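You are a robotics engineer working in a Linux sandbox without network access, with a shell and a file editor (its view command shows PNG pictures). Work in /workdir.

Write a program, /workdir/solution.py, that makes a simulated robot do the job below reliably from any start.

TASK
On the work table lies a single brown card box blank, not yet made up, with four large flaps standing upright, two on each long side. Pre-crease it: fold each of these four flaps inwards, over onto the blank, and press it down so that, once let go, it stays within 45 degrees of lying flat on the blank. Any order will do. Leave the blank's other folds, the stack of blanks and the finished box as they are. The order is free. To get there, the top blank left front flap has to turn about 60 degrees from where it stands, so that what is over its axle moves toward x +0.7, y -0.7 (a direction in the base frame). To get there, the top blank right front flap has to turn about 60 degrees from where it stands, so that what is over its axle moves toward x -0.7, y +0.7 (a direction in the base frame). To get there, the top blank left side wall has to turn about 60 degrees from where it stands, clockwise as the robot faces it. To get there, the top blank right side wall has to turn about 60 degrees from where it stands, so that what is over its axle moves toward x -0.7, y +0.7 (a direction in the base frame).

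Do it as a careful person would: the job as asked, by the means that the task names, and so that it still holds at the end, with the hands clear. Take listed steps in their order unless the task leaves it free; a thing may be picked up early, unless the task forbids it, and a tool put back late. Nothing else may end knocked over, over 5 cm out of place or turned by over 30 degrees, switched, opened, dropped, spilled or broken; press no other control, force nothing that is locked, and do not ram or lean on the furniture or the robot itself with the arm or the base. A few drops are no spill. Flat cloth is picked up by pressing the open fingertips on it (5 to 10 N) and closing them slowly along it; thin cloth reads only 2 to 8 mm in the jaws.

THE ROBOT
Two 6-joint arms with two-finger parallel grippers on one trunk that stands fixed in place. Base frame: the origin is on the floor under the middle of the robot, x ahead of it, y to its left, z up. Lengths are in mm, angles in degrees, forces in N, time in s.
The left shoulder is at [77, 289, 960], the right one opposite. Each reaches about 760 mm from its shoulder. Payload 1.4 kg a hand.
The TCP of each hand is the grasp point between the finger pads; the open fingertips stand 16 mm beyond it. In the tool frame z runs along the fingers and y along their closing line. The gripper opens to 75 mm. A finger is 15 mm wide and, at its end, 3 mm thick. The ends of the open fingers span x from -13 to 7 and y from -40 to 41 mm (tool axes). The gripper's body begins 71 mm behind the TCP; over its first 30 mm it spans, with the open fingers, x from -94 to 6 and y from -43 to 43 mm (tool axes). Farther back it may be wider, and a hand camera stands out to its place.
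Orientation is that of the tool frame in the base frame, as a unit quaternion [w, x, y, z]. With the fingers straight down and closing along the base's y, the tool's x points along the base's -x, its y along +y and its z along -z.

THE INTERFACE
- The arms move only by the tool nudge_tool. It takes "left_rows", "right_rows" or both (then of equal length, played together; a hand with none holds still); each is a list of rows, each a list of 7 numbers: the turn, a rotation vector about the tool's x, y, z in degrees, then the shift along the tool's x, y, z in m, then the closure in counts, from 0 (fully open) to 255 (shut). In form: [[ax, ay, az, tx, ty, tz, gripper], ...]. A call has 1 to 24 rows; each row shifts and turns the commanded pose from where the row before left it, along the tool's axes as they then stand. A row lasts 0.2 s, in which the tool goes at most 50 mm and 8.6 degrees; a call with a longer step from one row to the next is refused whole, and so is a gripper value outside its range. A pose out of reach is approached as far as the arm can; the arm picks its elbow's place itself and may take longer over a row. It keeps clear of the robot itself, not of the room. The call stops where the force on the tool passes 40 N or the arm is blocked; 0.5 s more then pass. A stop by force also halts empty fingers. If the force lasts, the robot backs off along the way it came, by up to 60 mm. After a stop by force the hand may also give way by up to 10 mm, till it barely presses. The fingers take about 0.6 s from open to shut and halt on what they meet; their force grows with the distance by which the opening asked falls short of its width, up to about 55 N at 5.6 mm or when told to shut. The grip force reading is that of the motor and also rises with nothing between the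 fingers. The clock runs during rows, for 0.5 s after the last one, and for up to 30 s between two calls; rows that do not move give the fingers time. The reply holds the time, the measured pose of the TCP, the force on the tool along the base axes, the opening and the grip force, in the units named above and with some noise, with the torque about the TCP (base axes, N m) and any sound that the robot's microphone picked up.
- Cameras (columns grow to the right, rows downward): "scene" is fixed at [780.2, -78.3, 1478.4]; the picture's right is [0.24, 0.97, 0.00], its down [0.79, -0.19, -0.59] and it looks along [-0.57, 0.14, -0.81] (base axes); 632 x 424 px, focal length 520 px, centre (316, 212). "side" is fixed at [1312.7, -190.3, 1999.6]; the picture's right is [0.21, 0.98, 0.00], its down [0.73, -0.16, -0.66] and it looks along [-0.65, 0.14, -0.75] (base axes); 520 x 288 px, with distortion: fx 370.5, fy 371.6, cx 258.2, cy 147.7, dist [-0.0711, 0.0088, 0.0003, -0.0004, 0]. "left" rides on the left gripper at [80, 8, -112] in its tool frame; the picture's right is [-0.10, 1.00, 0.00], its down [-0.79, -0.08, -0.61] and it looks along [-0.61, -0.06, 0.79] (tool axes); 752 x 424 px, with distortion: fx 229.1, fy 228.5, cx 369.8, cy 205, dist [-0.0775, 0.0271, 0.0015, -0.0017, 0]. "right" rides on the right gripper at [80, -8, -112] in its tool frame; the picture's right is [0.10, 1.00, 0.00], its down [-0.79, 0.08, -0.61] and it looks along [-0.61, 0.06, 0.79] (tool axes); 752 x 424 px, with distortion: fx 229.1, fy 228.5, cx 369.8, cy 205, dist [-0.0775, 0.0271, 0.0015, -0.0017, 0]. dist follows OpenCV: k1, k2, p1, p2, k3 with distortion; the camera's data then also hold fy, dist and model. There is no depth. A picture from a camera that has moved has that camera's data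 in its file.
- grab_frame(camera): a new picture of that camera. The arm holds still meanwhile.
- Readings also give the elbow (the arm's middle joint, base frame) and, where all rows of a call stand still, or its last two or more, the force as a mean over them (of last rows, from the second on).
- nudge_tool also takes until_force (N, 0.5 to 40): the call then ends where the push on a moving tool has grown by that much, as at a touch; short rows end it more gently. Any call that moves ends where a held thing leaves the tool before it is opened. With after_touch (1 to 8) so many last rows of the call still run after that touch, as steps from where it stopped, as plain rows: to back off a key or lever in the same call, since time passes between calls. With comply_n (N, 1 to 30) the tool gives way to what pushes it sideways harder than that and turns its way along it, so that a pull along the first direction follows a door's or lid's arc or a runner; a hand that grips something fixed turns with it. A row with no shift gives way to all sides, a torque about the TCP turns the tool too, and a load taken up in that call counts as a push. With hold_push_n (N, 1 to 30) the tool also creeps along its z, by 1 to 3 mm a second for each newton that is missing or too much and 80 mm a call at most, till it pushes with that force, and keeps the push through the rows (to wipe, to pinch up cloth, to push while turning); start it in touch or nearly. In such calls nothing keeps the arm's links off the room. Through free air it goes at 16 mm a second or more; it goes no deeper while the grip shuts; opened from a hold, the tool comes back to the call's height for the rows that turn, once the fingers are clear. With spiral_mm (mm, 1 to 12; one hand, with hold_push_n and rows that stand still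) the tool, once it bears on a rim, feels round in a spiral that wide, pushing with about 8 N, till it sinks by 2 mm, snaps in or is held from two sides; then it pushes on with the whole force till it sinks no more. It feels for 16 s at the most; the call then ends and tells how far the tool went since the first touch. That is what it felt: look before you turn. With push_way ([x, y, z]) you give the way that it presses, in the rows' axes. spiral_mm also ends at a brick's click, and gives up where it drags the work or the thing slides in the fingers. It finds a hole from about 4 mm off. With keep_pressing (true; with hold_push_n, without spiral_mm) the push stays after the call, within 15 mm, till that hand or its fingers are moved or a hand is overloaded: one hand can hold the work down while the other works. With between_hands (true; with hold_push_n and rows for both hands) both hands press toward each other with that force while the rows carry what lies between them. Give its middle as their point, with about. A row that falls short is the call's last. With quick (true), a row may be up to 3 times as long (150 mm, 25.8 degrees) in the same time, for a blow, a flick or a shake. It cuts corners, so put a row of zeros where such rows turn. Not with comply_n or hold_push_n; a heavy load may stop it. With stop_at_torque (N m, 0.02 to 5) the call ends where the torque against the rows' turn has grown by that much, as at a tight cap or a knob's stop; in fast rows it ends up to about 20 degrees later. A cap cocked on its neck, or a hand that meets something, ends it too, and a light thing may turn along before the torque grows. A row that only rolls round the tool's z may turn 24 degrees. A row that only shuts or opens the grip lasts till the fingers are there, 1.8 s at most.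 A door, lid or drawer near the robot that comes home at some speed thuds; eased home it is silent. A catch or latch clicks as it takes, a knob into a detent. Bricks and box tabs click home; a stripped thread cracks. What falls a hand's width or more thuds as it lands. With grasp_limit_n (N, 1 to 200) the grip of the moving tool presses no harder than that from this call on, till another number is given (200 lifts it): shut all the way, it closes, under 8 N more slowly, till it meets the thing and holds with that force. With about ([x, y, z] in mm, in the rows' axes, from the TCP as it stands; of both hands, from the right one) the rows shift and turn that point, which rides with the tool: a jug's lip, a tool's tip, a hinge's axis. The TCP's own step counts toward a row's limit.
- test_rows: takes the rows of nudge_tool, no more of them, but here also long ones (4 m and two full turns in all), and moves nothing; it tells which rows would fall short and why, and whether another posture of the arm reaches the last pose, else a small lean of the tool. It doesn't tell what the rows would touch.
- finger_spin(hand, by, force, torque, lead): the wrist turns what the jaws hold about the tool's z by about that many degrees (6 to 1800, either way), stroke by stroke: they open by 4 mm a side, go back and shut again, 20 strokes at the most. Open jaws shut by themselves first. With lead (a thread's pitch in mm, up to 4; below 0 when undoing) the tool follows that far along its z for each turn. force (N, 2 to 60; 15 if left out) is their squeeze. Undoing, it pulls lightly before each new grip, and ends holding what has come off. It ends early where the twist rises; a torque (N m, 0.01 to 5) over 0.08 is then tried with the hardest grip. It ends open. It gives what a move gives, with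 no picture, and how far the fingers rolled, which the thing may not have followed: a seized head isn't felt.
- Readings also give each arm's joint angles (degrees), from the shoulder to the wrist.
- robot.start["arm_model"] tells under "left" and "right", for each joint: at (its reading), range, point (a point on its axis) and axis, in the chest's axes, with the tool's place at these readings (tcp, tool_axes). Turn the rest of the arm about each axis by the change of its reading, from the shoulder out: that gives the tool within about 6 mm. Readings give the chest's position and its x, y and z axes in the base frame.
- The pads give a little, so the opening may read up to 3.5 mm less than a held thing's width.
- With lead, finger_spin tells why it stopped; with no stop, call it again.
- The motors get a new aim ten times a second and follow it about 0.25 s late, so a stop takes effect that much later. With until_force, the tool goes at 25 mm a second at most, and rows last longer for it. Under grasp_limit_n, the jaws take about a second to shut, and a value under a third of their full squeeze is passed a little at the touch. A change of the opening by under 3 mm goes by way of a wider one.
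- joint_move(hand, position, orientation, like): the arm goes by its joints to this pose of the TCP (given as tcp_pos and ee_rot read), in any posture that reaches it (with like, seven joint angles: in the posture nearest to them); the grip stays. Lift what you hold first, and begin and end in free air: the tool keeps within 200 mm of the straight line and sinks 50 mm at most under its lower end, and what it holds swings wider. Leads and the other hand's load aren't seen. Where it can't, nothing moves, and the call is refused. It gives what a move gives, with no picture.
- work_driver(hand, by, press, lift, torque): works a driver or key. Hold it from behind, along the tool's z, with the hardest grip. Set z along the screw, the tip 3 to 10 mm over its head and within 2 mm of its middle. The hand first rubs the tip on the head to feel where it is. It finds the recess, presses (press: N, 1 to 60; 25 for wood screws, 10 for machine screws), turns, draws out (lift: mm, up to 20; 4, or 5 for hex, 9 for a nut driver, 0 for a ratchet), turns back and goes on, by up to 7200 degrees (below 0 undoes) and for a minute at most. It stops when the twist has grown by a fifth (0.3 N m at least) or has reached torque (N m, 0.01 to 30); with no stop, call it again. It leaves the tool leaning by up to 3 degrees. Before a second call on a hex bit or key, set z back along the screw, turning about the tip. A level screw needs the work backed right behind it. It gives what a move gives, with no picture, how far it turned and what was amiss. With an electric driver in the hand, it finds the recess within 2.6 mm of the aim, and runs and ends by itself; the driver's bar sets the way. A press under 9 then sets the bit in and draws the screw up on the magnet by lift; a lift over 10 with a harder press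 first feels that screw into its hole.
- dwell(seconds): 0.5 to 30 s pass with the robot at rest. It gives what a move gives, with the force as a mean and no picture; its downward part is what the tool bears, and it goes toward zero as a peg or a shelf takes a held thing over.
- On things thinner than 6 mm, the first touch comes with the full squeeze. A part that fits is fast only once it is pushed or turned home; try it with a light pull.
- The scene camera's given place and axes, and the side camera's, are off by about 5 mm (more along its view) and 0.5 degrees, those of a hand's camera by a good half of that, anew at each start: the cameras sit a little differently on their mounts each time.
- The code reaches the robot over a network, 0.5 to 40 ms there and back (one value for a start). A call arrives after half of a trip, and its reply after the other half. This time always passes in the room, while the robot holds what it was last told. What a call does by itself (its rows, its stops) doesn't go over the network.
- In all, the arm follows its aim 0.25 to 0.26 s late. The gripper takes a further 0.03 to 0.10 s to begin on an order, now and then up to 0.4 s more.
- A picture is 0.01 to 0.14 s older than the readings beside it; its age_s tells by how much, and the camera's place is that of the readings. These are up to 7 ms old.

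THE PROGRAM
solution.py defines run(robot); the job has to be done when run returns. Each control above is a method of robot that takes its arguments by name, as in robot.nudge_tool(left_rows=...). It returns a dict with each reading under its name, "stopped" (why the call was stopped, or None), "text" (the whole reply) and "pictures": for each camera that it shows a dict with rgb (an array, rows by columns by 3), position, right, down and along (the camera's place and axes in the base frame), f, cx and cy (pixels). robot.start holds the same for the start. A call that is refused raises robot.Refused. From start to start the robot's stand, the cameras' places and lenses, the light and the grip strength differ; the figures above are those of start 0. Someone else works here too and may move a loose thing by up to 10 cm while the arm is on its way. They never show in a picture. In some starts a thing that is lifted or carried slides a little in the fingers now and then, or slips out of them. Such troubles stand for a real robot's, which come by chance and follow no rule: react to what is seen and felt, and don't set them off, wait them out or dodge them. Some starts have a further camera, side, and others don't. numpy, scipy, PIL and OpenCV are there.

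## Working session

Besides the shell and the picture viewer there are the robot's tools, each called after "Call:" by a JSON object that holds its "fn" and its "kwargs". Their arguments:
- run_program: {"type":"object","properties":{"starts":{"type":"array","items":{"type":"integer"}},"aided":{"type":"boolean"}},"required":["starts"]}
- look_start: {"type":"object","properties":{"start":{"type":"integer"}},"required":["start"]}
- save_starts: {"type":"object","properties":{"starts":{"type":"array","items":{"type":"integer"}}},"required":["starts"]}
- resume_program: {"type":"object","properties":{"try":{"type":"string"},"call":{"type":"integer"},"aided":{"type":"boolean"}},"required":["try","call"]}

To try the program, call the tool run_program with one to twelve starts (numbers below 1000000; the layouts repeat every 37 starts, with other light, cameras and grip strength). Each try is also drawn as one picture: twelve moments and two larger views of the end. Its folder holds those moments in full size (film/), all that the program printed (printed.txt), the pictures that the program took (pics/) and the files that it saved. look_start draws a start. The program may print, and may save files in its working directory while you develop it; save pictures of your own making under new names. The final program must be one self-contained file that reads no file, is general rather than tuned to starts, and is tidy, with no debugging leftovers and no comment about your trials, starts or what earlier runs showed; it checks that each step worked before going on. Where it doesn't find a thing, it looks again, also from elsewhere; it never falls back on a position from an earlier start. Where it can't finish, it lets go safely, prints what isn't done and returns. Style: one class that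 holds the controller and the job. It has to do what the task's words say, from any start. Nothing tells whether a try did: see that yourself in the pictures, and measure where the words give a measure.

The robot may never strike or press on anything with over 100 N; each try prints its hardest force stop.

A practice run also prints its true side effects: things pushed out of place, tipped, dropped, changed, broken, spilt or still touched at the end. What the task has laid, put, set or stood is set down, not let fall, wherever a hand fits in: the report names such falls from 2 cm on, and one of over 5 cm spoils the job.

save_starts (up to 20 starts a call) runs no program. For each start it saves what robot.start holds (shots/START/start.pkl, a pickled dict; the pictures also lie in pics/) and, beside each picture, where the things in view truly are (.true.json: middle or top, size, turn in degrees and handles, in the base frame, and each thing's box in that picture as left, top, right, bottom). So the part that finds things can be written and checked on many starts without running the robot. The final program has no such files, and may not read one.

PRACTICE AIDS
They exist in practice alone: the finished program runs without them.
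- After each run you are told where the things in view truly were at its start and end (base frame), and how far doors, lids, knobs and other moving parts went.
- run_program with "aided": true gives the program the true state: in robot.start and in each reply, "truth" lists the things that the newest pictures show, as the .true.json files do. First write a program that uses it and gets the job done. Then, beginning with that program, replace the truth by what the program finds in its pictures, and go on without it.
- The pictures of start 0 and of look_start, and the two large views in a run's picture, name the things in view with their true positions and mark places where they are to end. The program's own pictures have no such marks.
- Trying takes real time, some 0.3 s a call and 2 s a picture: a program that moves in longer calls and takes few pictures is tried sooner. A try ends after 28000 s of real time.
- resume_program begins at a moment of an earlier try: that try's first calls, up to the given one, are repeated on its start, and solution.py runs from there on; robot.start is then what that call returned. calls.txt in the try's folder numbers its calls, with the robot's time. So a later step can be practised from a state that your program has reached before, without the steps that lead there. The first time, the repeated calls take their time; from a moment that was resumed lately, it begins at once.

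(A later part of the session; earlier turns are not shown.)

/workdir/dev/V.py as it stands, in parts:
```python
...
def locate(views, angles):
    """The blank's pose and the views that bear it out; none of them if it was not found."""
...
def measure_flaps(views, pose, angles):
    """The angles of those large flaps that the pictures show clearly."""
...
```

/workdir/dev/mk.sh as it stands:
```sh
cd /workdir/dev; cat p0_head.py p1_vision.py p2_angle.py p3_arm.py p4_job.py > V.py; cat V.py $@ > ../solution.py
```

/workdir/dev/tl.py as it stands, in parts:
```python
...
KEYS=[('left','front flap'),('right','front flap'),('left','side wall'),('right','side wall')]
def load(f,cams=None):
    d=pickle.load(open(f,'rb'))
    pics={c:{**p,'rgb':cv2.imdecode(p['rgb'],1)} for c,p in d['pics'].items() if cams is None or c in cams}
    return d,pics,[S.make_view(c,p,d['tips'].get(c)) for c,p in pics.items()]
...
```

```bash
cd /workdir; cat dev/p2_angle.py dev/p3_arm.py dev/p4_job.py
```

```text
def flap_evidence(views, pose, angles, key, trials):
    """For each trial angle of one flap, how well the pictures show its three free edges there."""
    others = blank_panels({k: a for k, a in angles.items() if k != key})
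    rims = []
    for angle in trials:
        corner, along, out = flap_panel(LARGE_FLAPS[key[1]], key[0], angle)
        rims.append(np.vstack([edge_points(corner + out, along, 5), edge_points(corner + 0.3 * out, 0.7 * out, 10),
                               edge_points(corner + along + 0.3 * out, 0.7 * out, 10)]))
    rims = np.vstack(rims)
    evidence = np.zeros(len(rims))
    for view in views:
        pixels, normals = edge_normals(view, pose, rims[:, :3], rims[:, 3:])
        across = pixels[:, None] + np.arange(-2.5, 2.6)[:, None] * normals[:, None]
        light, warmth = sample(view["light"], across), sample(view["warmth"], across)
        step = np.hypot(light[:, 3:] - light[:, :-3], warmth[:, 3:] - warmth[:, :-3]) @ [0.25, 0.5, 0.25]
        strength = np.nan_to_num(np.sqrt(np.clip(step / 0.5, 0, 1)) - 0.4)
        evidence += strength * ~covered(eye_of(view, pose), rims[:, :3], others, 0.99)
    return evidence.reshape(len(trials), -1).mean(1)


def measure_flaps(views, pose, angles):
    """The angles of those large flaps that the pictures show clearly."""
    trials = np.arange(40.0, 177.5, 1.5)
    measured = {}
    for key in list(angles) * 2:
        evidence = flap_evidence(views, pose, angles | measured, key, trials)
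        best = trials[evidence.argmax()]
        rival = evidence[np.abs(trials - best) > 20].max()
        measured.pop(key, None)
        if evidence.max() > 0.25 and rival < 0.7 * evidence.max():
            measured[key] = best
    return measured


# ---------------------------------------------------------------- the arms

def arm_chain(model, chest):
    """The joints that move, from the arm's model, in the base frame and in radians."""
    live = np.linalg.norm(model["axis"], axis=1) > 0.5
    return {"at": np.radians(model["at"])[live], "range": np.radians(model["range"])[live],
            "point": np.array(model["point"])[live] + chest, "axis": np.array(model["axis"])[live],
            "tcp": np.array(model["tcp"]) + chest, "tool": np.array(model["tool_axes"]).T}


def joint_margin(chain, tip, tool):
    """Degrees left to a joint's stop or a stretched elbow at this fingertip pose; below 0 if out of reach."""
    joints, (low, high) = chain["at"].copy(), chain["range"].T
    for _ in range(25):
        rotation, shift, points, axes = np.eye(3), np.zeros(3), [], []
        steps = Rotation.from_rotvec(chain["axis"] * (joints - chain["at"])[:, None]).as_matrix()
        for point, axis, step in zip(chain["point"], chain["axis"], steps):
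            points.append(rotation @ point + shift)
            axes.append(rotation @ axis)
            shift, rotation = shift + rotation @ (point - step @ point), rotation @ step
        now = rotation @ (chain["tcp"] + chain["tool"] @ TIP) + shift
        miss = np.r_[(tip - now) / 300, Rotation.from_matrix(tool @ (rotation @ chain["tool"]).T).as_rotvec()]
        if np.abs(miss).max() < 3e-3:
            upper, fore = points[2] - points[1], points[3] - points[2]
            bend = np.degrees(np.arctan2(np.linalg.norm(np.cross(upper, fore)), upper @ fore))
            return min(np.degrees(np.minimum(joints - low, high - joints).min()), bend - 15)
        slope = np.hstack([np.cross(axes, now - np.array(points)) / 300, axes])
        change = np.linalg.solve(slope @ slope.T + 1e-3 * np.eye(len(joints)), slope @ miss)
        joints = np.clip(joints + change * min(1, 0.5 / np.abs(change).max()), low, high)
    return -1.0


def leaning_tool(hand, forward, inward, roll):
    """Tool axes in the blank frame: the fingers point down, leaning along u and toward the middle."""
    z = np.array([np.tan(np.radians(forward)), -SIDE[hand] * np.tan(np.radians(inward)), -1])
    z /= np.linalg.norm(z)
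    x = turn([0, 0, roll]) @ [0, 1, 0]
    x -= z * (x @ z)
    x /= np.linalg.norm(x)
    return np.column_stack([x, np.cross(z, x), z])


def mirrored(hand, place):
    """A place given for the left hand, for this hand."""
    return np.multiply(place, [1.0, SIDE[hand], 1.0])


def choose_leans(chains, pose, flap):
    """Tool axes (blank frame) with which both hands can fold this pair, or None.

    The hands have to reach the whole stroke and keep clear of the table, of each
    other and, at the front flaps, of the side walls that still stand.
    """
    liked = {"left": (12, 30, 0), "right": (35, 25, 0)}
    leans = list(itertools.product(range(-20, 61, 5), range(10, 46, 5), range(-60, 91, 15)))
    radii, heading = HAND_BALLS[:, 3], turn([0, 0, pose[3]])
    chosen, taken = {}, None
    for hand in SIDE:
        places = [mirrored(hand, place) for place in ((PUSH_AT[flap], *BESIDE), HOVER, (PUSH_AT[flap], *HOLDING))]
        tips = to_base(pose, places)
        for lean in sorted(leans, key=lambda l: np.sum((np.subtract(l, liked[hand]) * [1, 1.5, 0.5]) ** 2)):
            tool = leaning_tool(hand, *lean)
            balls = (HAND_BALLS[:, :3] - TIP) @ tool.T + mirrored(hand, (PUSH_AT[flap], *STROKE[-1]))
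            clear = (balls[:, 2] - radii > 12).all()
            if flap == "front flap":
                clear &= ((balls[:, 0] + radii < LARGE_FLAPS["side wall"][0] - 8) | (balls[:, 2] - radii > 90)).all()
            if taken is not None:
                clear &= (np.linalg.norm(balls[:, None] - taken, axis=2) - radii[:, None] - radii > 30).all()
            if clear and all(joint_margin(chains[hand], tip, heading @ tool) > 10 for tip in tips):
                chosen[hand], taken = tool, balls
                break
        else:
            return None
    return chosen


# ---------------------------------------------------------------- controller and job

class Creaser:
    """Moves both hands together and creases the flaps pair by pair.

    A goal maps each hand to (fingertip, tool axes) in the base frame, as its arm reads them.
    """

    def __init__(self, robot):
        self.robot = robot
        self.readings = robot.start
        chest = np.array(robot.start["chest position"])
        self.chains = {hand: arm_chain(robot.start["arm_model"][hand], chest) for hand in SIDE}
        self.home = self.hands()
        self.aim = self.hands()                                 # the goal last commanded
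        self.offset = {hand: np.zeros(3) for hand in SIDE}      # fingertip as read, less its true place
        self.pose = None
        self.angles = {(hand, flap): UPRIGHT for flap in LARGE_FLAPS for hand in SIDE}
        self.seen = set()                                       # flaps measured since they were last pushed

    # ---- moving

    def hands(self):
        """Both hands as the arms read them."""
        result = {}
        for hand in SIDE:
            w, x, y, z = self.readings[f"{hand}_ee_rot"]
            tool = Rotation.from_quat([x, y, z, w]).as_matrix()
            result[hand] = (np.array(self.readings[f"{hand}_tcp_pos"]) + tool @ TIP, tool)
        return result

    def near(self, goal, slack):
        """Whether the fingertips are within slack of a goal, and the tools turned as in it."""
        return all(np.linalg.norm(tip - goal[hand][0]) < slack
                   and Rotation.from_matrix(tool.T @ goal[hand][1]).magnitude() < np.radians(10)
                   for hand, (tip, tool) in self.hands().items())

    def move(self, goals, step, slack=25):
        """Go straight from goal to goal, step mm a row; whether the hands arrived."""
        rows = {hand: [] for hand in SIDE}
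        for goal in goals:
            ways = {hand: goal[hand][0] - self.aim[hand][0] for hand in SIDE}
            spins = {hand: Rotation.from_matrix(self.aim[hand][1].T @ goal[hand][1]).as_rotvec(degrees=True)
                     for hand in SIDE}
            count = 1 + int(max(max(np.linalg.norm(ways[hand]) / step, np.linalg.norm(spins[hand]) / 5)
                                for hand in SIDE))
            for hand in SIDE:
                tool, spin = self.aim[hand][1], spins[hand] / count
                for _ in range(count):
                    shift = tool.T @ ways[hand] / count + TIP - turn(spin) @ TIP
                    rows[hand].append([*spin.tolist(), *(shift / 1000).tolist(), SHUT])
                    tool = tool @ turn(spin)
            self.aim = goal
        for first in range(0, len(rows["left"]), 24):
            self.readings = self.robot.nudge_tool(left_rows=rows["left"][first:first + 24],
                                                  right_rows=rows["right"][first:first + 24])
            if self.readings["stopped"] or "short by" in self.readings["text"]:
                break
        else:
            if self.near(self.aim, slack):
                return True
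        self.aim = self.hands()
        return False

    def travel(self, goal):
        """Go through free air to a goal, by the joints if the straight way fails."""
        if self.move([goal], 18, 18) or self.move([goal], 10, 18):
            return True
        for hand, (tip, tool) in goal.items():
            x, y, z, w = Rotation.from_matrix(tool).as_quat().tolist()
            try:
                self.readings = self.robot.joint_move(hand=hand, position=(tip - tool @ TIP).tolist(),
                                                      orientation=[w, x, y, z])
            except self.robot.Refused:
                continue
        self.aim = self.hands()
        return self.near(goal, 18)

    def rise(self):
        """Lift the hands straight up until they are above the flaps."""
        height = TABLE_HEIGHT + HOVER[2] - 25
        for _ in range(2):
            goal = {hand: (np.r_[tip[:2], max(tip[2], height)], tool) for hand, (tip, tool) in self.aim.items()}
            if all(tip[2] > height - 10 for tip, _ in self.hands().values()) or self.move([goal], 10):
                return True
        return False

    def over_blank(self, leans, left, right=None):
        """The goal for places in the blank frame; the right hand's is mirrored, and is the left's if not given."""
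        places = {"left": left, "right": left if right is None else right}
        return {hand: (to_base(self.pose, mirrored(hand, places[hand])) + self.offset[hand],
                       turn([0, 0, self.pose[3]]) @ leans[hand]) for hand in SIDE}

    # ---- looking

    def look(self, pictures=None):
        """Find the blank, the fingertips' offsets and the flaps' angles; whether the blank was found."""
        if pictures is None:
            pictures = {camera: self.robot.grab_frame(camera=camera)["pictures"][camera]
                        for camera in self.robot.start["pictures"]}
        hands = self.hands()
        views = [make_view(camera, picture, hands[camera][0] if camera in SIDE else None)
                 for camera, picture in pictures.items()]
        pose, good = locate(views, self.angles)
        if sum(view["matched"] for view in good if view["share"] > 0.8) < 80:
            return False
        self.pose = pose
        self.offset.update({view["camera"]: view["error"][3:] for view in good if view["on_hand"]})
        measured = measure_flaps(good, pose, self.angles)
        self.angles.update(measured)
        self.seen.update(measured)
        return True

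    def survey(self, pictures=None):
        """Look, from other places too if need be, till all flaps are seen; whether the blank was found."""
        found = self.look(pictures)
        lookouts = [{hand: (mirrored(hand, place), turn([0, 180 - lean, 0])) for hand in SIDE}
                    for place, lean in LOOKOUTS]
        for goal in lookouts:
            if found and len(self.seen) == len(self.angles):
                break
            self.travel(goal)
            found = self.look()
        return found

    # ---- the job

    def creased(self, hand, flap):
        return (hand, flap) in self.seen and self.angles[hand, flap] >= CREASED_ENOUGH

    def undone(self):
        return [key for key in self.angles if not self.creased(*key)]

    def press(self):
        """Push both fingertips down till each bears on its flap; whether they do."""
        pushing = set(SIDE)
        for _ in range(5):
            before = self.hands()
            goal = {hand: (tip - [0, 0, 5 * (hand in pushing)], tool) for hand, (tip, tool) in self.aim.items()}
            if not self.move([goal, goal], 6, 50):
                return False
            pushing = {hand for hand in pushing if before[hand][0][2] - self.hands()[hand][0][2] > 2.5
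                       or self.readings[f"{hand}_contact_force"][2] < PRESS_FORCE}
            if not pushing:
                return True
        return False

    def crease(self, flap):
        """Fold and press one pair of opposite flaps; what went wrong, or None."""
        leans = choose_leans(self.chains, self.pose, flap)
        if leans is None:
            return "the blank lies out of reach"
        if not self.near(self.over_blank(leans, HOVER), 18):
            if not self.travel(self.over_blank(leans, HOVER)):
                return "the hands did not get over the blank"
            if not self.look() or not self.near(self.over_blank(leans, HOVER), 30):
                return "the blank is no longer under the hands"

        # A hand whose flap is down already holds the blank there while the other one folds.
        u, ways = PUSH_AT[flap], []
        for hand in SIDE:
            if self.creased(hand, flap):
                way = [LIFTED] + [HOLDING] * (1 + len(STROKE))
            else:
                outward = max(0, LARGE_FLAPS[flap][3] * np.cos(np.radians(self.angles[hand, flap])))
                way = [(BESIDE[0] + outward, BESIDE[1] + 45), (BESIDE[0] + outward, BESIDE[1])] + STROKE
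            ways.append([(u, v, z) for v, z in way])
        above, beside, *stroke = zip(*ways)

        if not self.move([self.over_blank(leans, *above), self.over_blank(leans, *beside)], 12, 30):
            return "the hands did not get down beside the flaps"
        if not self.look() or not self.near(self.over_blank(leans, *beside), 25):
            return "the flaps are no longer between the hands"
        folded = self.move([self.over_blank(leans, *places) for places in stroke], 8, 30)
        pressed = folded and self.press()
        for hand in SIDE:
            self.angles[hand, flap] = CREASED if folded else self.angles[hand, flap]
            self.seen.discard((hand, flap))
        if not folded:
            return "the fold was stopped"
        if not self.move([self.over_blank(leans, (u, *LIFTED)), self.over_blank(leans, HOVER)], 12):
            return "the hands did not get back up"
        return None if pressed else "the fingertips did not feel the flaps under them"

    def run(self):
        found = self.survey(self.robot.start["pictures"])
        for _ in range(ROUNDS):
            if not found or not self.undone():
                break
            flap = self.undone()[0][1]
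            trouble = self.crease(flap)
            if trouble:
                print(f"{flap}s: {trouble}")
            found = self.rise() and self.survey()
        if not (self.rise() and self.travel(self.home)):
            print("The hands did not get back to their first place.")
        self.report(found)

    def report(self, found):
        if not found:
            print("The blank could not be found in the pictures.")
        for (hand, flap), angle in self.angles.items():
            if self.creased(hand, flap):
                print(f"Done: the {hand} {flap} stays {180 - angle:.0f} degrees off flat.")
            elif (hand, flap) in self.seen:
                print(f"NOT done: the {hand} {flap} stands {180 - angle:.0f} degrees off flat.")
            else:
                print(f"NOT confirmed: the {hand} {flap} could not be measured.")


def run(robot):
    Creaser(robot).run()
```

```bash
cd /workdir; cat dev/p9_log.py dev/p8_faulty.py dev/tl.py; for d in runs/009*; do echo $d; grep -v '^$' $d/printed.txt | grep -i -E "trouble|not done|LOOK|could|error" | head -30; done
```

```text
import pickle as _pk, time as _tm
np.set_printoptions(precision=0, suppress=True, linewidth=200)
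_N=['left front flap','right front flap','left side wall','right side wall']
_loc=locate; _LV=[]
def locate(views,angles):
    _LV[:]=views; return _loc(views,angles)
class Logged(Creaser):
    T={}; n=0
    def truth(s,rep=None):
        for t in (rep or s.readings).get('truth') or []: s.T[t['name']]=t
        b=s.T.get('top blank')
        return (np.r_[b['centre'],b['yaw']+90],np.array([s.T.get('top blank '+n,{}).get('now',np.nan) for n in _N])) if b else None
    def move(s,goals,*a,**k):
        ok=super().move(goals,*a,**k); H=s.hands()
        if not ok: print('MOVE TROUBLE',s.readings['stopped'],[l for l in s.readings['text'].split('\n') if 'row' in l])
        if s.pose is not None:
            print(' mv %.0f'%s.readings['t'],*[f"{h[0]} {to_blank(s.pose,H[h][0]-s.offset[h])} lag {np.linalg.norm(H[h][0]-goals[-1][h][0]):.0f} Fz {s.readings[h+'_contact_force'][2]:.0f}" for h in SIDE],*(s.truth() or []))
        return ok
    def look(s,pictures=None):
        before=dict(s.angles)
        if pictures is None:
            pictures={}
            for c in s.robot.start['pictures']:
                rep=s.robot.grab_frame(camera=c); pictures[c]=rep['pictures'][c]; s.truth(rep); s.readings.pop('truth',None)
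        tr=s.truth()
        enc={c:{**p,'rgb':cv2.imencode('.png',p['rgb'])[1]} for c,p in pictures.items()}
        _pk.dump(dict(pics=enc,tips={h:s.hands()[h][0] for h in SIDE},before=before,truth=tr),open(f'look{s.n:02d}.pkl','wb')); s.n+=1
        ok=super().look(pictures)
        print('LOOK',s.n-1,ok,s.pose,*[f"{v['camera'][:2]} {v.get('matched')}/{v.get('share',0):.2f}" for v in _LV],*s.offset.values(),np.array(list(s.angles.values())),len(s.seen),'| true',*(tr or []))
        return ok
def run(robot):
    try: Logged(robot).run()
    finally: print('\n'*3000)
class Faulty(Logged):
    rng=np.random.default_rng(); spoil=False; tries={}
    def crease(s,flap):
        s.tries[flap]=s.tries.get(flap,0)+1; s.spoil=s.tries[flap]<=2
        return super().crease(flap)
    def move(s,goals,*a,**k):
        if s.spoil and len(goals)==len(STROKE):
            cut={h:int(s.rng.choice([0,1,2,3,5] if s.tries[list(s.tries)[-1]]==1 else [1,2,3,5,5])) for h in SIDE}; print('SPOIL',cut)
            goals=[{h:goals[min(i,cut[h])][h] for h in SIDE} for i in range(len(goals))]
            ok=super().move(goals,*a,**k)
            up={h:(t+[0,0,0],R) for h,(t,R) in s.aim.items()}
            for h in SIDE:
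                b=to_blank(s.pose,up[h][0]); up[h]=(to_base(s.pose,[b[0],b[1]+SIDE[h]*25,max(b[2],0)+50]),up[h][1])
            super().move([up],10); s.skip=True
            return ok
        if getattr(s,'skip',False): goals=goals[-1:]; s.skip=False
        return super().move(goals,*a,**k)
    def press(s): return True if s.spoil else super().press()
    def look(s,pictures=None):
        ok=super().look(pictures); tr=s.truth()
        if tr and not np.isnan(tr[1]).any(): s.angles=dict(zip(s.angles,tr[1].tolist())); s.seen=set(s.angles)
        return ok
def run(robot):
    try: Faulty(robot).run()
    finally: print('\n'*3000)
import sys,pickle,numpy as np,cv2
import V as S, vis
np.set_printoptions(precision=2,suppress=True,linewidth=220)
KEYS=[('left','front flap'),('right','front flap'),('left','side wall'),('right','side wall')]
def load(f,cams=None):
    d=pickle.load(open(f,'rb'))
    pics={c:{**p,'rgb':cv2.imdecode(p['rgb'],1)} for c,p in d['pics'].items() if cams is None or c in cams}
    return d,pics,[S.make_view(c,p,d['tips'].get(c)) for c,p in pics.items()]
if __name__=='__main__':
    d,pics,V=load(sys.argv[1]); ang=dict(zip(KEYS,d['truth'][1])) if d['truth'] else d['before']
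    pose,good=S.locate(V,ang)
    print(pose,[(v['camera'],v['matched'],round(v['share'],2)) for v in V])
    ims=[]
    for v in V:
        im=vis.draw(S,pics[v['camera']],v,pose,ang,2)
        if len(sys.argv)>2:
            k=KEYS[int(sys.argv[2])]; c,a,o=S.flap_panel(S.LARGE_FLAPS[k[1]],k[0],float(sys.argv[3]))
            P=np.vstack([S.edge_points(c+o,a,4),S.edge_points(c,o,4),S.edge_points(c+a,o,4)])[:,:3]
            for p in S.project(v,S.to_base(pose,P)):
                if np.isfinite(p).all(): cv2.circle(im,tuple(int(2*x+.5) for x in p),1,(0,0,255),-1)
        ims.append(im)
    cv2.imwrite('a.png',vis.sheet(ims,2,752,424))
runs/009_start1
LOOK 0 True [447. 114. 760.  45.] sc 84/1.01 ri 104/0.95 le 102/1.01 si 163/0.98 [1. 2. 2.] [-0. -7. -0.] [100. 100. 100. 100.] 4 | true [445. 120. 760.  45.] [100. 100. 100. 100.]
LOOK 1 True [448. 116. 759.  45.] sc 87/1.04 ri 103/0.94 le 124/0.97 si 128/0.98 [-0. -3.  7.] [ 2.  3. -6.] [102.  98. 100.  98.] 4 | true [445. 120. 760.  45.] [100. 100. 100. 100.]
LOOK 2 True [448. 116. 759.  45.] sc 80/1.04 ri 114/0.92 le 91/0.79 si 125/0.98 [-1. -4.  8.] [ 3.  3. -7.] [102. 100. 100. 100.] 4 | true [445. 120. 760.  45.] [100. 100. 100. 100.]
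LOOK 3 True [447. 116. 759.  45.] sc 76/0.89 ri 107/0.96 le 136/0.91 si 119/0.91 [-1. -5.  7.] [ 3.  2. -6.] [102. 169. 100. 100.] 4 | true [444. 120. 760.  45.] [100. 170. 100. 100.]
LOOK 4 True [447. 116. 759.  45.] sc 69/0.93 ri 93/0.92 le 101/0.78 si 125/0.98 [-2. -2.  8.] [  3.   2. -10.] [102. 175. 100. 100.] 4 | true [444. 120. 760.  45.] [100. 176. 100. 100.]
LOOK 5 True [447. 116. 759.  45.] sc 76/0.89 ri 106/0.97 le 129/0.87 si 123/0.95 [-1. -4.  8.] [ 3.  2. -6.] [102. 169. 100. 100.] 4 | true [444. 120. 760.  45.] [100. 170. 100. 100.]
LOOK 6 True [447. 116. 758.  45.] sc 69/0.92 ri 92/0.93 le 91/0.79 si 124/0.97 [-0. -3.  8.] [  3.   2. -10.] [102. 175. 100. 100.] 4 | true [444. 121. 760.  45.] [100. 176. 100. 100.]
LOOK 7 True [447. 116. 760.  45.] sc 99/1.03 ri 105/0.96 le 154/0.98 si 125/0.95 [-0. -2.  7.] [ 3.  2. -7.] [169. 169. 100.  98.] 4 | true [444. 121. 760.  45.] [170. 169. 100. 100.]
LOOK 8 True [448. 116. 759.  45.] sc 77/1.03 ri 90/0.95 le 133/0.82 si 110/0.95 [-2. -1.  6.] [ 5.  1. -8.] [169. 170. 100. 100.] 4 | true [444. 121. 760.  45.] [170. 169. 100. 100.]
LOOK 9 True [446. 116. 759.  44.] sc 81/1.03 ri 101/0.96 le 136/0.96 si 100/0.83 [-1. -4.  8.] [ 3.  2. -6.] [169. 169. 100. 136.] 4 | true [443. 120. 760.  44.] [169. 169. 100. 137.]
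LOOK 10 True [446. 116. 759.  45.] sc 93/1.03 ri 93/1.00 le 134/0.84 si 110/0.93 [-1.  0.  6.] [ 4.  1. -8.] [169. 169. 102. 136.] 4 | true [443. 120. 760.  44.] [169. 169. 100. 137.]
LOOK 11 True [451. 112. 759.  45.] sc 90/1.01 ri 108/0.99 le 134/0.91 si 121/0.96 [-1. -3.  7.] [ 3.  2. -7.] [169. 169. 138. 136.] 4 | true [447. 117. 760.  45.] [170. 169. 138. 137.]
LOOK 12 True [451. 112. 759.  45.] sc 98/1.01 ri 93/1.00 le 142/0.86 si 98/0.92 [-2. -1.  7.] [ 4.  2. -7.] [169. 169. 138. 136.] 4 | true [447. 117. 760.  45.] [170. 169. 138. 137.]
LOOK 13 True [453. 114. 760.  45.] sc 91/1.02 ri 108/0.99 le 156/1.04 si 116/0.94 [-2. -3.  7.] [ 3.  2. -6.] [169. 169. 169. 169.] 4 | true [450. 118. 760.  45.] [169. 169. 169. 169.]
runs/009_start11
LOOK 0 True [481.  91. 759.  44.] sc 139/0.98 ri 140/1.01 le 94/1.04 si 145/0.98 [ 3. -7. -2.] [-5. -0.  6.] [100. 100.  98. 100.] 4 | true [481.  85. 760.  45.] [100. 100. 100. 100.]
LOOK 1 True [482.  89. 759.  45.] sc 99/0.98 ri 111/0.96 le 117/0.98 si 146/0.98 [ 1. -7. -2.] [ 1. -4.  6.] [102. 100. 100. 100.] 4 | true [481.  85. 760.  45.] [100. 100. 100. 100.]
LOOK 2 True [480.  88. 761.  44.] sc 90/0.74 ri 109/0.93 le 89/0.75 si 146/1.01 [-1. -1.  1.] [ 3. -4.  5.] [102.  92. 100. 100.] 4 | true [481.  85. 760.  45.] [100. 100. 100. 100.]
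LOOK 3 True [470.  99. 760.  40.] sc 99/0.98 ri 106/0.95 le 125/0.86 si 132/0.91 [ 0. -8. -2.] [ 1. -3.  6.] [100. 170. 100. 100.] 4 | true [468.  96. 760.  41.] [100. 170. 100. 100.]
LOOK 4 True [470. 100. 760.  40.] sc 103/1.01 ri 107/0.97 le 123/0.95 si 141/0.99 [ 1. -6. -2.] [-0. -3.  6.] [100. 170.  98. 100.] 4 | true [468.  96. 760.  41.] [100. 170. 100. 100.]
LOOK 5 True [474. 109. 760.  40.] sc 119/0.92 ri 92/0.94 le 91/0.74 si 126/0.97 [-1. -2.  1.] [-2. -4.  6.] [102. 170. 100. 100.] 4 | true [474. 103. 760.  40.] [100. 176. 100. 100.]
LOOK 6 True [473. 108. 760.  38.] sc 93/0.92 ri 110/0.96 le 146/0.99 si 137/0.96 [ 0. -7. -2.] [ 0. -4.  6.] [169. 169. 100. 100.] 4 | true [472. 105. 760.  39.] [169. 170. 100. 100.]
LOOK 7 True [472. 109. 759.  38.] sc 109/0.74 ri 85/0.99 le 144/0.93 si 126/0.98 [-1. -7. -4.] [-0. -2.  7.] [169. 170. 100. 100.] 4 | true [472. 105. 760.  39.] [169. 170. 100. 100.]
LOOK 8 True [475. 109. 760.  37.] sc 96/0.97 ri 116/1.00 le 132/0.97 si 123/0.98 [-1. -6. -1.] [ 0. -4.  6.] [170. 170. 169. 145.] 4 | true [473. 105. 760.  38.] [169. 169. 169. 146.]
LOOK 9 True [491. 102. 759.  39.] sc 100/0.78 ri 99/1.00 le 90/0.75 si 99/1.02 [-1. -6. -3.] [-1. -3.  7.] [169. 168. 175. 146.] 4 | true [490.  98. 760.  39.] [169. 169. 176. 146.]
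LOOK 10 True [507.  93. 760.  39.] sc 88/0.98 ri 125/0.99 le 148/0.97 si 114/0.97 [-1. -7. -2.] [ 0. -4.  6.] [170. 172. 169. 170.] 4 | true [506.  89. 760.  39.] [169. 169. 169. 170.]
runs/009_start13
LOOK 0 True [443. 118. 759.  45.] sc 96/1.01 ri 90/0.96 le 115/1.00 si 173/0.94 [ 8. -0. -4.] [-0.  6.  6.] [100. 100. 100. 100.] 4 | true [446. 120. 760.  45.] [100. 100. 100. 100.]
LOOK 1 True [443. 113. 762.  45.] sc 101/0.98 ri 108/0.96 le 101/0.94 si 173/0.94 [ 6. -8.  5.] [1. 6. 6.] [100. 100. 100. 100.] 4 | true [446. 120. 760.  45.] [100. 100. 100. 100.]
LOOK 2 True [442. 112. 762.  45.] sc 102/0.99 ri 110/0.95 le 93/0.74 si 171/0.94 [  6. -10.   3.] [1. 6. 7.] [100. 100. 100.  84.] 4 | true [446. 120. 760.  45.] [100. 100. 100. 100.]
LOOK 3 True [427. 131. 763.  37.] sc 80/0.87 ri 107/0.97 le 137/0.94 si 158/0.92 [  6. -10.   4.] [1. 6. 7.] [169. 138. 100. 100.] 4 | true [430. 139. 760.  37.] [170. 137. 100. 100.]
LOOK 4 True [427. 132. 762.  37.] sc 94/0.99 ri 104/0.99 le 135/0.97 si 166/0.97 [ 6. -9.  4.] [-1.  8.  7.] [169. 138. 100. 100.] 4 | true [430. 139. 760.  37.] [170. 137. 100. 100.]
LOOK 5 True [443. 123. 761.  38.] sc 75/0.95 ri 104/0.99 le 62/0.77 si 152/0.95 [  5. -12.   4.] [ 1. 10.  5.] [175. 138. 100.  88.] 4 | true [447. 131. 760.  38.] [176. 137. 100. 100.]
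LOOK 6 True [451. 119. 763.  38.] sc 87/1.00 ri 110/0.96 le 140/0.98 si 158/0.95 [ 6. -9.  4.] [0. 6. 7.] [170. 170. 100. 100.] 4 | true [454. 126. 760.  38.] [170. 170. 100. 100.]
LOOK 7 True [452. 121. 762.  38.] sc 86/1.00 ri 86/0.97 le 119/0.84 si 153/0.96 [ 8. -6.  3.] [-1.  7.  5.] [170. 169. 100.  88.] 4 | true [454. 126. 760.  38.] [170. 170. 100. 100.]
LOOK 8 True [451. 119. 763.  38.] sc 76/1.00 ri 115/0.99 le 117/0.87 si 146/0.94 [ 6. -8.  5.] [1. 6. 5.] [170. 169. 170. 127.] 3 | true [453. 127. 760.  38.] [170. 169. 150. 128.]
LOOK 9 True [451. 121. 763.  38.] sc 76/1.00 ri 91/1.00 le 129/0.91 si 144/0.95 [ 9. -6.  3.] [-2.  6.  7.] [169. 169. 106. 128.] 4 | true [453. 127. 760.  38.] [170. 169. 150. 128.]
LOOK 10 True [451. 119. 763.  38.] sc 76/1.00 ri 115/0.99 le 114/0.85 si 145/0.94 [ 6. -8.  5.] [0. 6. 5.] [170. 169. 170. 127.] 3 | true [453. 127. 760.  38.] [170. 169. 150. 128.]
LOOK 11 True [451. 121. 762.  38.] sc 76/1.00 ri 91/1.00 le 127/0.93 si 143/0.96 [ 9. -6.  3.] [-2.  6.  7.] [169. 169. 106. 128.] 4 | true [453. 127. 760.  38.] [170. 169. 150. 128.]
LOOK 12 True [454. 118. 763.  37.] sc 75/1.00 ri 118/0.98 le 133/0.96 si 145/0.94 [ 6. -8.  5.] [0. 5. 5.] [170. 170. 169. 169.] 4 | true [457. 125. 760.  37.] [169. 169. 169. 170.]
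runs/009_start17
LOOK 0 True [448. 115. 755.  44.] sc 105/0.99 ri 123/0.99 le 134/0.97 si 131/1.00 [-2.  6.  3.] [ 2. -3.  2.] [100. 100.  98. 100.] 4 | true [446. 120. 760.  45.] [100. 100. 100. 100.]
LOOK 1 True [451. 118. 753.  44.] sc 105/0.99 ri 101/0.97 le 137/0.92 si 143/0.99 [6. 7. 1.] [-0.  2.  1.] [100. 100. 100. 100.] 4 | true [446. 120. 760.  45.] [100. 100. 100. 100.]
LOOK 2 True [450. 118. 753.  44.] sc 105/1.03 ri 109/0.94 le 98/0.79 si 142/0.99 [ 6.  7. -0.] [-1.  3.  2.] [102. 100. 100. 100.] 4 | true [446. 120. 760.  45.] [100. 100. 100. 100.]
LOOK 3 True [455. 115. 753.  45.] sc 93/0.93 ri 110/0.96 le 166/0.93 si 116/0.94 [6. 8. 1.] [0. 2. 1.] [169. 152. 100. 100.] 4 | true [451. 117. 760.  45.] [170. 153. 100. 100.]
LOOK 4 True [454. 114. 752.  45.] sc 92/1.03 ri 85/0.98 le 145/0.88 si 125/1.08 [ 3.  5. -1.] [-0.  3.  0.] [169. 152. 100. 100.] 4 | true [451. 117. 760.  45.] [170. 153. 100. 100.]
LOOK 5 True [453. 117. 753.  44.] sc 85/1.01 ri 110/1.00 le 137/0.83 si 114/1.00 [5. 7. 1.] [-1.  2.  1.] [169. 151. 150. 120.] 4 | true [448. 120. 760.  45.] [169. 153. 150. 120.]
LOOK 6 True [452. 117. 753.  44.] sc 81/1.03 ri 92/0.99 le 163/0.91 si 112/1.05 [ 2.  4. -1.] [-0.  4.  1.] [169. 152. 148. 120.] 4 | true [448. 120. 760.  45.] [169. 153. 150. 120.]
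LOOK 7 True [457. 123. 753.  42.] sc 84/1.00 ri 115/0.99 le 166/0.96 si 113/1.00 [5. 7. 0.] [-0.  2.  2.] [169. 151. 169. 150.] 4 | true [452. 125. 760.  43.] [169. 153. 170. 150.]
runs/009_start6
LOOK 0 True [516.  49. 759.  45.] sc 102/1.02 ri 104/0.98 le 108/0.89 si 109/0.96 [-3. -2.  3.] [ 3. -6. -2.] [100. 100.  98. 100.] 4 | true [516.  49. 760.  45.] [100. 100. 100. 100.]
LOOK 1 True [517.  51. 758.  45.] sc 102/1.01 ri 107/0.96 le 111/0.95 si 109/0.96 [-6. -1.  2.] [ 9. -1. -6.] [100. 100. 100.  98.] 4 | true [516.  49. 760.  45.] [100. 100. 100. 100.]
LOOK 2 True [517.  51. 758.  45.] sc 100/1.01 ri 111/0.94 le 94/0.81 si 109/0.96 [-5. -1.  1.] [ 9. -1. -7.] [100. 100.  98.  98.] 4 | true [516.  49. 760.  45.] [100. 100. 100. 100.]
LOOK 3 True [517.  50. 758.  45.] sc 75/0.74 ri 109/0.98 le 101/0.69 si 78/0.74 [-6. -0.  2.] [ 9. -2. -6.] [102. 100. 100. 100.] 4 | true [516.  49. 760.  45.] [100. 100. 100. 100.]
LOOK 4 True [517.  50. 758.  45.] sc 98/1.01 ri 112/0.93 le 95/0.81 si 109/0.96 [-6. -1.  1.] [ 9. -3. -7.] [102. 100. 100. 100.] 4 | true [516.  49. 760.  45.] [100. 100. 100. 100.]
LOOK 5 True [518.  49. 758.  46.] sc 102/1.00 ri 107/0.96 le 140/0.96 si 105/0.99 [-6. -0.  2.] [ 9. -2. -7.] [169. 169. 100. 100.] 4 | true [518.  49. 760.  45.] [169. 170. 100. 100.]
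LOOK 6 True [520.  50. 758.  46.] sc 87/1.01 ri 90/0.97 le 124/0.89 si 94/1.00 [-6.  0.  1.] [12. -1. -9.] [169. 169.  98. 100.] 4 | true [518.  49. 760.  45.] [169. 170. 100. 100.]
LOOK 7 True [517.  51. 758.  45.] sc 75/0.87 ri 105/0.96 le 118/0.87 si 88/0.99 [-6. -0.  2.] [ 9. -2. -6.] [170. 169. 124. 134.] 4 | true [516.  50. 760.  45.] [169. 169. 124. 136.]
LOOK 8 True [517.  51. 758.  45.] sc 83/1.00 ri 89/0.94 le 136/0.96 si 83/1.00 [-6.  0.  1.] [ 8. -3. -7.] [169. 169. 122. 133.] 4 | true [516.  50. 760.  45.] [169. 169. 124. 136.]
LOOK 9 True [516.  52. 758.  45.] sc 86/1.00 ri 110/0.97 le 120/0.88 si 88/0.99 [-7. -0.  2.] [ 9. -2. -6.] [170. 169. 169. 136.] 4 | true [515.  51. 760.  45.] [169. 169. 169. 136.]
LOOK 10 True [528.  47. 757.  45.] sc 66/0.97 ri 98/1.02 le 92/0.77 si 75/1.04 [-7.  1.  2.] [11. -1. -9.] [169. 169. 169. 136.] 4 | true [526.  45. 760.  45.] [169. 170. 176. 136.]
LOOK 11 True [541.  37. 759.  45.] sc 81/1.00 ri 120/0.98 le 145/0.99 si 90/1.00 [-7. -1.  2.] [ 9. -2. -6.] [170. 169. 169. 169.] 4 | true [540.  36. 760.  45.] [169. 169. 169. 169.]
runs/009_start9
LOOK 0 True [517.  45. 762.  45.] sc 134/1.02 ri 106/0.99 le 111/0.85 si 122/0.98 [-1.  5. -1.] [-3.  6. -1.] [100. 100.  98. 100.] 4 | true [516.  49. 760.  45.] [100. 100. 100. 100.]
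LOOK 1 True [518.  45. 762.  45.] sc 119/1.02 ri 111/0.97 le 129/0.93 si 122/0.98 [ 1.  8. -2.] [-4.  4.  1.] [100. 100.  98. 100.] 4 | true [516.  49. 760.  45.] [100. 100. 100. 100.]
LOOK 2 True [518.  45. 762.  45.] sc 127/1.00 ri 104/0.88 le 100/0.82 si 112/0.99 [ 1.  8. -3.] [-3.  3.  0.] [100. 102.  98. 100.] 4 | true [516.  49. 760.  45.] [100. 100. 100. 100.]
LOOK 3 True [516.  46. 763.  44.] sc 137/1.04 ri 109/0.97 le 132/0.82 si 98/0.82 [ 0.  8. -2.] [-4.  5.  1.] [126. 148.  98. 100.] 4 | true [515.  51. 760.  44.] [125. 148. 100. 100.]
LOOK 4 True [516.  46. 762.  44.] sc 141/1.02 ri 106/0.98 le 102/0.82 si 121/1.01 [ 1.  7. -3.] [-5.  7.  2.] [126. 148. 100. 100.] 4 | true [515.  51. 760.  44.] [125. 148. 100. 100.]
LOOK 5 True [518.  45. 762.  45.] sc 130/1.00 ri 111/0.96 le 154/0.95 si 110/0.92 [ 1.  9. -3.] [-4.  5.  1.] [169. 170.  98. 100.] 3 | true [517.  50. 760.  45.] [169. 148. 100. 100.]
LOOK 6 True [530.  38. 762.  47.] sc 120/0.92 ri 113/0.97 le 54/0.82 si 108/1.03 [-1.  8. -3.] [-4.  5.  1.] [176. 148. 100. 100.] 4 | true [530.  43. 760.  48.] [176. 148. 100. 100.]
LOOK 7 True [541.  32. 762.  48.] sc 119/1.04 ri 115/0.95 le 154/0.92 si 120/1.00 [ 1.  8. -3.] [-4.  5.  1.] [169. 169. 100. 100.] 4 | true [539.  37. 760.  48.] [169. 170. 100. 100.]
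LOOK 8 True [540.  33. 763.  48.] sc 116/1.07 ri 86/0.97 le 141/0.87 si 93/0.99 [-0.  7. -5.] [-4.  7.  2.] [169. 170.  98. 100.] 4 | true [539.  37. 760.  48.] [169. 170. 100. 100.]
LOOK 9 True [536.  37. 763.  47.] sc 123/1.02 ri 107/1.00 le 150/0.99 si 104/0.99 [ 1.  8. -2.] [-4.  4.  1.] [170. 169. 127. 156.] 4 | true [535.  42. 760.  47.] [169. 169. 128. 158.]
LOOK 10 True [539.  43. 762.  47.] sc 91/0.92 ri 108/0.97 le 156/0.92 si 70/1.01 [-0.  7. -4.] [-7.  8.  3.] [170. 170. 128. 175.] 4 | true [538.  46. 760.  48.] [169. 169. 128. 176.]
LOOK 11 True [539.  41. 762.  47.] sc 118/1.01 ri 112/0.98 le 151/0.99 si 103/1.00 [ 0.  8. -2.] [-4.  4.  1.] [170. 169. 169. 169.] 4 | true [537.  46. 760.  47.] [169. 169. 169. 170.]
```

```bash
cd /workdir/dev; export OMP_NUM_THREADS=1; sh mk.sh; cat vis.py; python3 tl.py ../runs/009_start13/look08.pkl 2 150; ls ../runs/*/look*.pkl | wc -l
```

```text
import cv2,numpy as np
def draw(S,pic,view,pose,angles,scale=1):
    im=cv2.resize(pic['rgb'][...,::-1].copy(),None,fx=scale,fy=scale,interpolation=cv2.INTER_CUBIC)
    m=cv2.resize(np.isnan(view['warmth']).astype(np.uint8),None,fx=scale,fy=scale,interpolation=cv2.INTER_NEAREST)>0
    im[m,0]=120
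    _,px,_=S.outline(view,pose,angles,5)
    for p in px: cv2.circle(im,tuple(int(round((v+.5)*scale-.5)) for v in p),1 if scale>1 else 0,(0,255,0),-1)
    return im
def sheet(ims,cols,w,h):
    rows=-(-len(ims)//cols); M=np.zeros((rows*h,cols*w,3),np.uint8)
    for k,im in enumerate(ims):
        s=min(w/im.shape[1],h/im.shape[0]); im=cv2.resize(im,None,fx=s,fy=s,interpolation=cv2.INTER_AREA)[:h,:w]
        M[k//cols*h:k//cols*h+im.shape[0],k%cols*w:k%cols*w+im.shape[1]]=im
    return M
[450.5  119.04 762.8   38.23] [('scene', 76, np.float64(1.0)), ('right', 115, np.float64(0.99)), ('left', 138, np.float64(0.99)), ('side', 146, np.float64(0.94))]
90
```

View /workdir/dev/a.png

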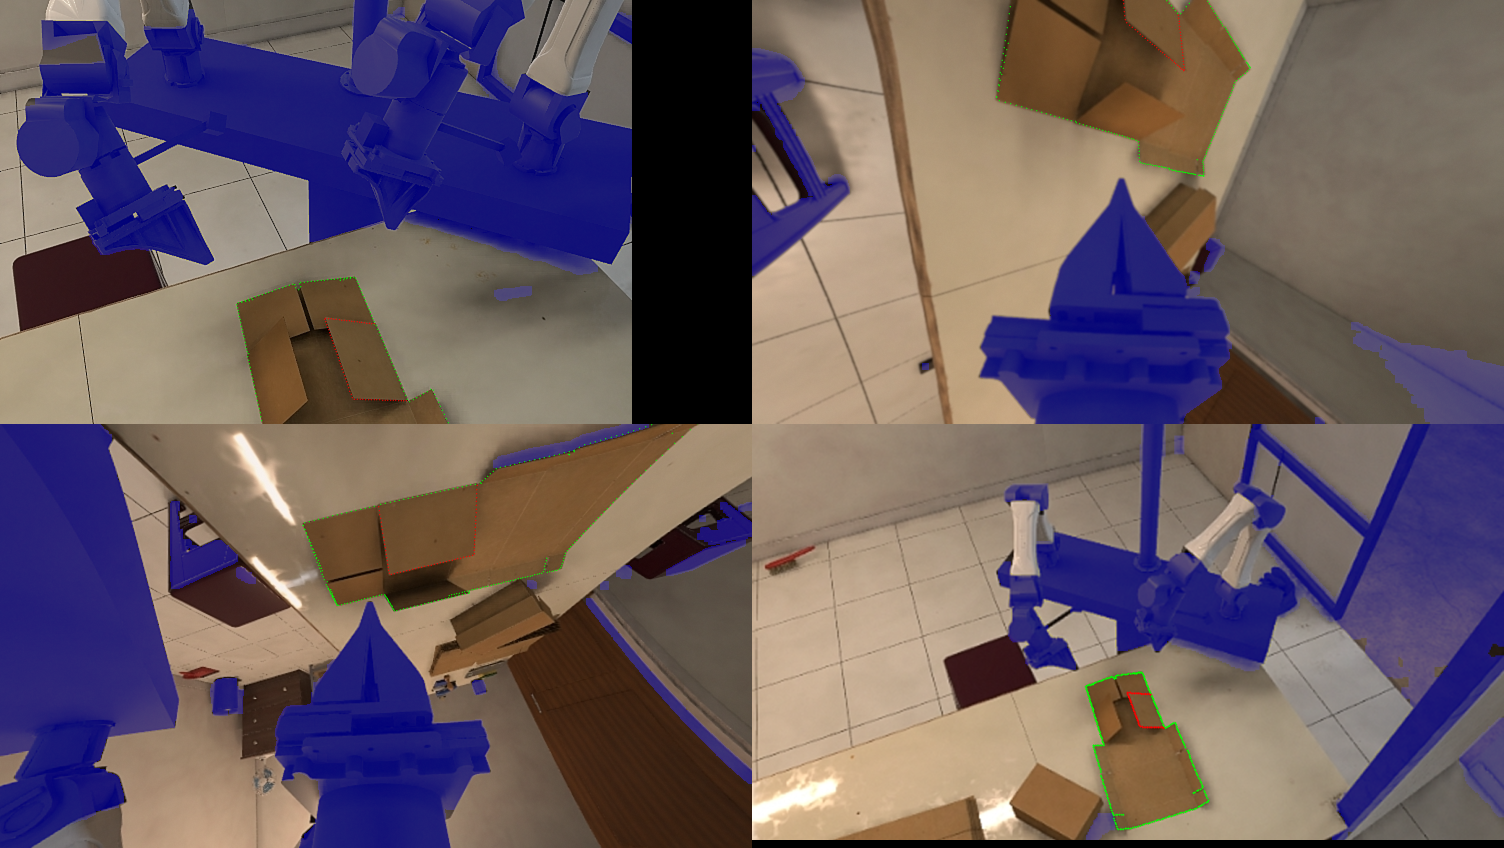

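```bash
cd /workdir/dev; export OMP_NUM_THREADS=1
cat > cache.py <<'E'
import sys,glob,pickle,os,numpy as np
from tl import *
os.makedirs('/tmp/cache',exist_ok=True)
fs=sorted(glob.glob('../runs/*/look*.pkl'))
k,n=int(sys.argv[1]),int(sys.argv[2])
for f in fs[k::n]:
    for tag,cams in (('all',None),('nos',('scene','left','right'))):
        out='/tmp/cache/%s_%s_%s.pkl'%(f.split('/')[2],f.split('/')[3][:-4],tag)
        if os.path.exists(out): continue
        d,pics,V=load(f,cams)
        if not d.get('truth') or np.isnan(d['truth'][1]).any(): continue
        before=d['before']
        pose,good=S.locate(V,before)
        pickle.dump(dict(pose=pose,good=good,before=before,truth=d['truth']),open(out,'wb'))
E
time (python3 cache.py 0 2 & python3 cache.py 1 2; wait); ls /tmp/cache | wc -l; du -sh /tmp/cache; df -h /tmp | tail -1
```

```text
180
1.4G	/tmp/cache
/dev/vda        252G  3.2G   79G   4% /
real	5m38.714s
user	8m51.235s
sys	0m27.864s
```

```bash
cd /workdir/dev; export OMP_NUM_THREADS=1
cat > ta.py <<'E'
import sys,glob,pickle,numpy as np,importlib
from multiprocessing import Pool
import V as S
from tl import KEYS
np.set_printoptions(precision=0,suppress=True,linewidth=220)
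def one(f):
    c=pickle.load(open(f,'rb'))
    m=S.measure_flaps(c['good'],c['pose'],c['before'])
    return f,np.array([m.get(k,np.nan) for k in KEYS]),c['truth'][1],np.array([c['before'][k] for k in KEYS]),[v['camera'][:2] for v in c['good']]
if __name__=='__main__':
    fs=sorted(glob.glob('/tmp/cache/*%s*.pkl'%(sys.argv[1] if len(sys.argv)>1 else '')))
    R=Pool(2).map(one,fs); bad=uns=0
    for f,m,t,b,g in R:
        e=np.abs(m-t); bad+=(e>6).sum(); uns+=np.isnan(m).sum()
        if not (e<=6).all(): print(f[11:-4],'meas',m,'true',t,'before',b,*g)
    print('n',4*len(R),'wrong',bad,'unsure',uns)
E
time python3 ta.py
```

```text
005_start0_look00_all meas [100. 100.  98.  nan] true [99.8, 99.8, 99.9, 99.9] before [100. 100. 100. 100.] sc ri le si
005_start0_look00_nos meas [100. 100.  98.  nan] true [99.8, 99.8, 99.9, 99.9] before [100. 100. 100. 100.] sc ri le
005_start4_look00_all meas [100. 100.  98.  72.] true [99.8, 99.8, 99.9, 99.9] before [100. 100. 100. 100.] sc ri le si
005_start4_look00_nos meas [100. 100.  98.  73.] true [99.8, 99.8, 99.9, 99.9] before [100. 100. 100. 100.] sc ri le
006_start0_look00_all meas [100. 100.  98.  nan] true [99.8, 99.8, 99.9, 99.9] before [100. 100. 100. 100.] sc ri le si
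006_start0_look00_nos meas [100. 100.  98.  nan] true [99.8, 99.8, 99.9, 99.9] before [100. 100. 100. 100.] sc ri le
006_start0_look02_all meas [102. 100. 100.  nan] true [99.8, 99.8, 99.9, 99.9] before [101. 100.  99.  99.] sc ri le si
006_start0_look02_nos meas [102. 100. 100.  nan] true [99.8, 99.8, 99.9, 99.9] before [101. 100.  99.  99.] sc ri le
008_start0_look00_all meas [100. 100.  98.  nan] true [100. 100. 100. 100.] before [100. 100. 100. 100.] sc ri le si
008_start0_look00_nos meas [100. 100.  98.  nan] true [100. 100. 100. 100.] before [100. 100. 100. 100.] sc ri le
008_start0_look03_all meas [100. 100. 100.  nan] true [100. 100. 100. 100.] before [102. 100. 100. 100.] sc ri le si
008_start0_look03_nos meas [100. 100. 100.  nan] true [100. 100. 100. 100.] before [102. 100. 100. 100.] sc ri le
008_start0_look06_all meas [169. 172. 169.  nan] true [169. 169. 169. 169.] before [169. 170. 170. 170.] sc ri le si
008_start4_look00_all meas [100. 100.  98.  72.] true [100. 100. 100. 100.] before [100. 100. 100. 100.] sc ri le si
008_start4_look00_nos meas [100. 100.  98.  73.] true [100. 100. 100. 100.] before [100. 100. 100. 100.] sc ri le
008_start4_look01_all meas [102. 100.  98.  nan] true [100. 100. 100. 100.] before [100. 100.  98.  72.] sc ri le si
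008_start4_look01_nos meas [100.  90. 100. 100.] true [100. 100. 100. 100.] before [100. 100.  98.  72.] sc ri le
008_start4_look02_all meas [102. 100. 100.  nan] true [100. 100. 100. 100.] before [102. 100.  98.  72.] sc ri le si
008_start4_look03_all meas [169. 169. 100.  nan] true [169. 170. 100. 100.] before [170. 170. 100.  72.] sc ri le si
008_start4_look04_all meas [169. 169. 100.  nan] true [169. 170. 100. 100.] before [169. 169. 100.  72.] sc ri le si
009_start11_look01_nos meas [ nan  92. 100.  98.] true [100. 100. 100. 100.] before [100. 100. 100. 100.] sc ri le
009_start11_look02_all meas [102.  92. 100. 100.] true [100. 100. 100. 100.] before [100. 100. 100. 100.] sc ri le si
009_start11_look02_nos meas [ nan  92. 100. 100.] true [100. 100. 100. 100.] before [100. 100. 100. 100.] sc ri le
009_start11_look03_nos meas [ nan  84. 100. 100.] true [100. 170. 100. 100.] before [170. 170. 100. 100.] sc ri le
009_start11_look04_all meas [100.  nan  98. 100.] true [100. 170. 100. 100.] before [100. 170. 100. 100.] sc ri le si
009_start11_look04_nos meas [ nan  90.  98. 100.] true [100. 170. 100. 100.] before [100. 170. 100. 100.] sc ri le
009_start11_look05_all meas [102.  nan 100. 100.] true [100. 176. 100. 100.] before [100. 170. 100. 100.] sc ri le si
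009_start11_look05_nos meas [102.  nan 100. 100.] true [100. 176. 100. 100.] before [100. 170. 100. 100.] sc ri le
009_start13_look02_all meas [100. 100. 100.  84.] true [100. 100. 100. 100.] before [100. 100. 100. 100.] sc ri le si
009_start13_look05_all meas [175. 138. 100.  88.] true [176. 137. 100. 100.] before [170. 137. 100. 100.] sc ri le si
009_start13_look05_nos meas [175. 138. 100.  88.] true [176. 137. 100. 100.] before [170. 137. 100. 100.] sc ri le
009_start13_look07_all meas [170. 169. 100.  88.] true [170. 170. 100. 100.] before [170. 170. 100. 100.] sc ri le si
009_start13_look08_all meas [170. 169.  nan 127.] true [170. 169. 150. 128.] before [170. 170. 170. 170.] sc ri le si
009_start13_look08_nos meas [170. 169.  nan 127.] true [170. 169. 150. 128.] before [170. 170. 170. 170.] sc ri le
009_start13_look09_all meas [169. 169. 106.  nan] true [170. 169. 150. 128.] before [170. 169. 150. 128.] sc ri le si
009_start13_look09_nos meas [169. 169.  nan 127.] true [170. 169. 150. 128.] before [170. 169. 150. 128.] sc ri le
009_start13_look10_all meas [170. 169.  nan 127.] true [170. 169. 150. 128.] before [170. 169. 170. 170.] sc ri le si
009_start13_look10_nos meas [170. 169.  nan 127.] true [170. 169. 150. 128.] before [170. 169. 170. 170.] sc ri le
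009_start13_look11_all meas [169. 169. 106.  nan] true [170. 169. 150. 128.] before [170. 169. 150. 128.] sc ri le si
009_start13_look11_nos meas [169. 169.  nan 127.] true [170. 169. 150. 128.] before [170. 169. 150. 128.] sc ri le
009_start17_look06_nos meas [169. 152.  nan 120.] true [169. 153. 150. 120.] before [169. 153. 150. 120.] sc ri le
009_start1_look00_nos meas [102.  98.  nan  98.] true [100. 100. 100. 100.] before [100. 100. 100. 100.] sc ri le
009_start1_look01_nos meas [102.  98.  nan  98.] true [100. 100. 100. 100.] before [100. 100. 100. 100.] sc ri le
009_start1_look07_nos meas [169. 169.  52.  98.] true [170. 169. 100. 100.] before [170. 170. 100. 100.] sc ri le
009_start1_look09_nos meas [169. 169.  nan 136.] true [169. 169. 100. 137.] before [170. 169. 170. 170.] sc ri le
009_start1_look11_nos meas [169. 169.  nan 136.] true [170. 169. 138. 137.] before [169. 169. 170. 170.] sc ri le
009_start1_look12_nos meas [169. 169.  nan 136.] true [170. 169. 138. 137.] before [170. 169. 138. 137.] sc ri le
009_start6_look00_nos meas [100. 100. 100.  nan] true [100. 100. 100. 100.] before [100. 100. 100. 100.] sc ri le
009_start6_look03_nos meas [nan nan nan 91.] true [100. 100. 100. 100.] before [170. 170. 100. 100.] ri
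009_start6_look10_all meas [169. 169.  nan 136.] true [169. 170. 176. 136.] before [169. 169. 169. 136.] sc ri le si
009_start6_look10_nos meas [169.  nan  nan 136.] true [169. 170. 176. 136.] before [169. 169. 169. 136.] sc ri le
009_start9_look01_nos meas [100.  92.  98. 100.] true [100. 100. 100. 100.] before [100. 100. 100. 100.] sc ri le
009_start9_look03_nos meas [124.  nan  98. 100.] true [125. 148. 100. 100.] before [170. 170. 100. 100.] sc ri le
009_start9_look04_nos meas [124.  nan 100. 100.] true [125. 148. 100. 100.] before [125. 148. 100. 100.] sc ri le
009_start9_look05_all meas [169.  nan  98. 100.] true [169. 148. 100. 100.] before [170. 170. 100. 100.] sc ri le si
009_start9_look05_nos meas [169.  nan  98. 100.] true [169. 148. 100. 100.] before [170. 170. 100. 100.] sc ri le
009_start9_look09_nos meas [170.  nan 127. 156.] true [169. 169. 128. 158.] before [169. 170. 170. 170.] sc ri le
n 720 wrong 19 unsure 48
real	0m36.406s
user	1m3.249s
sys	0m6.711s
```

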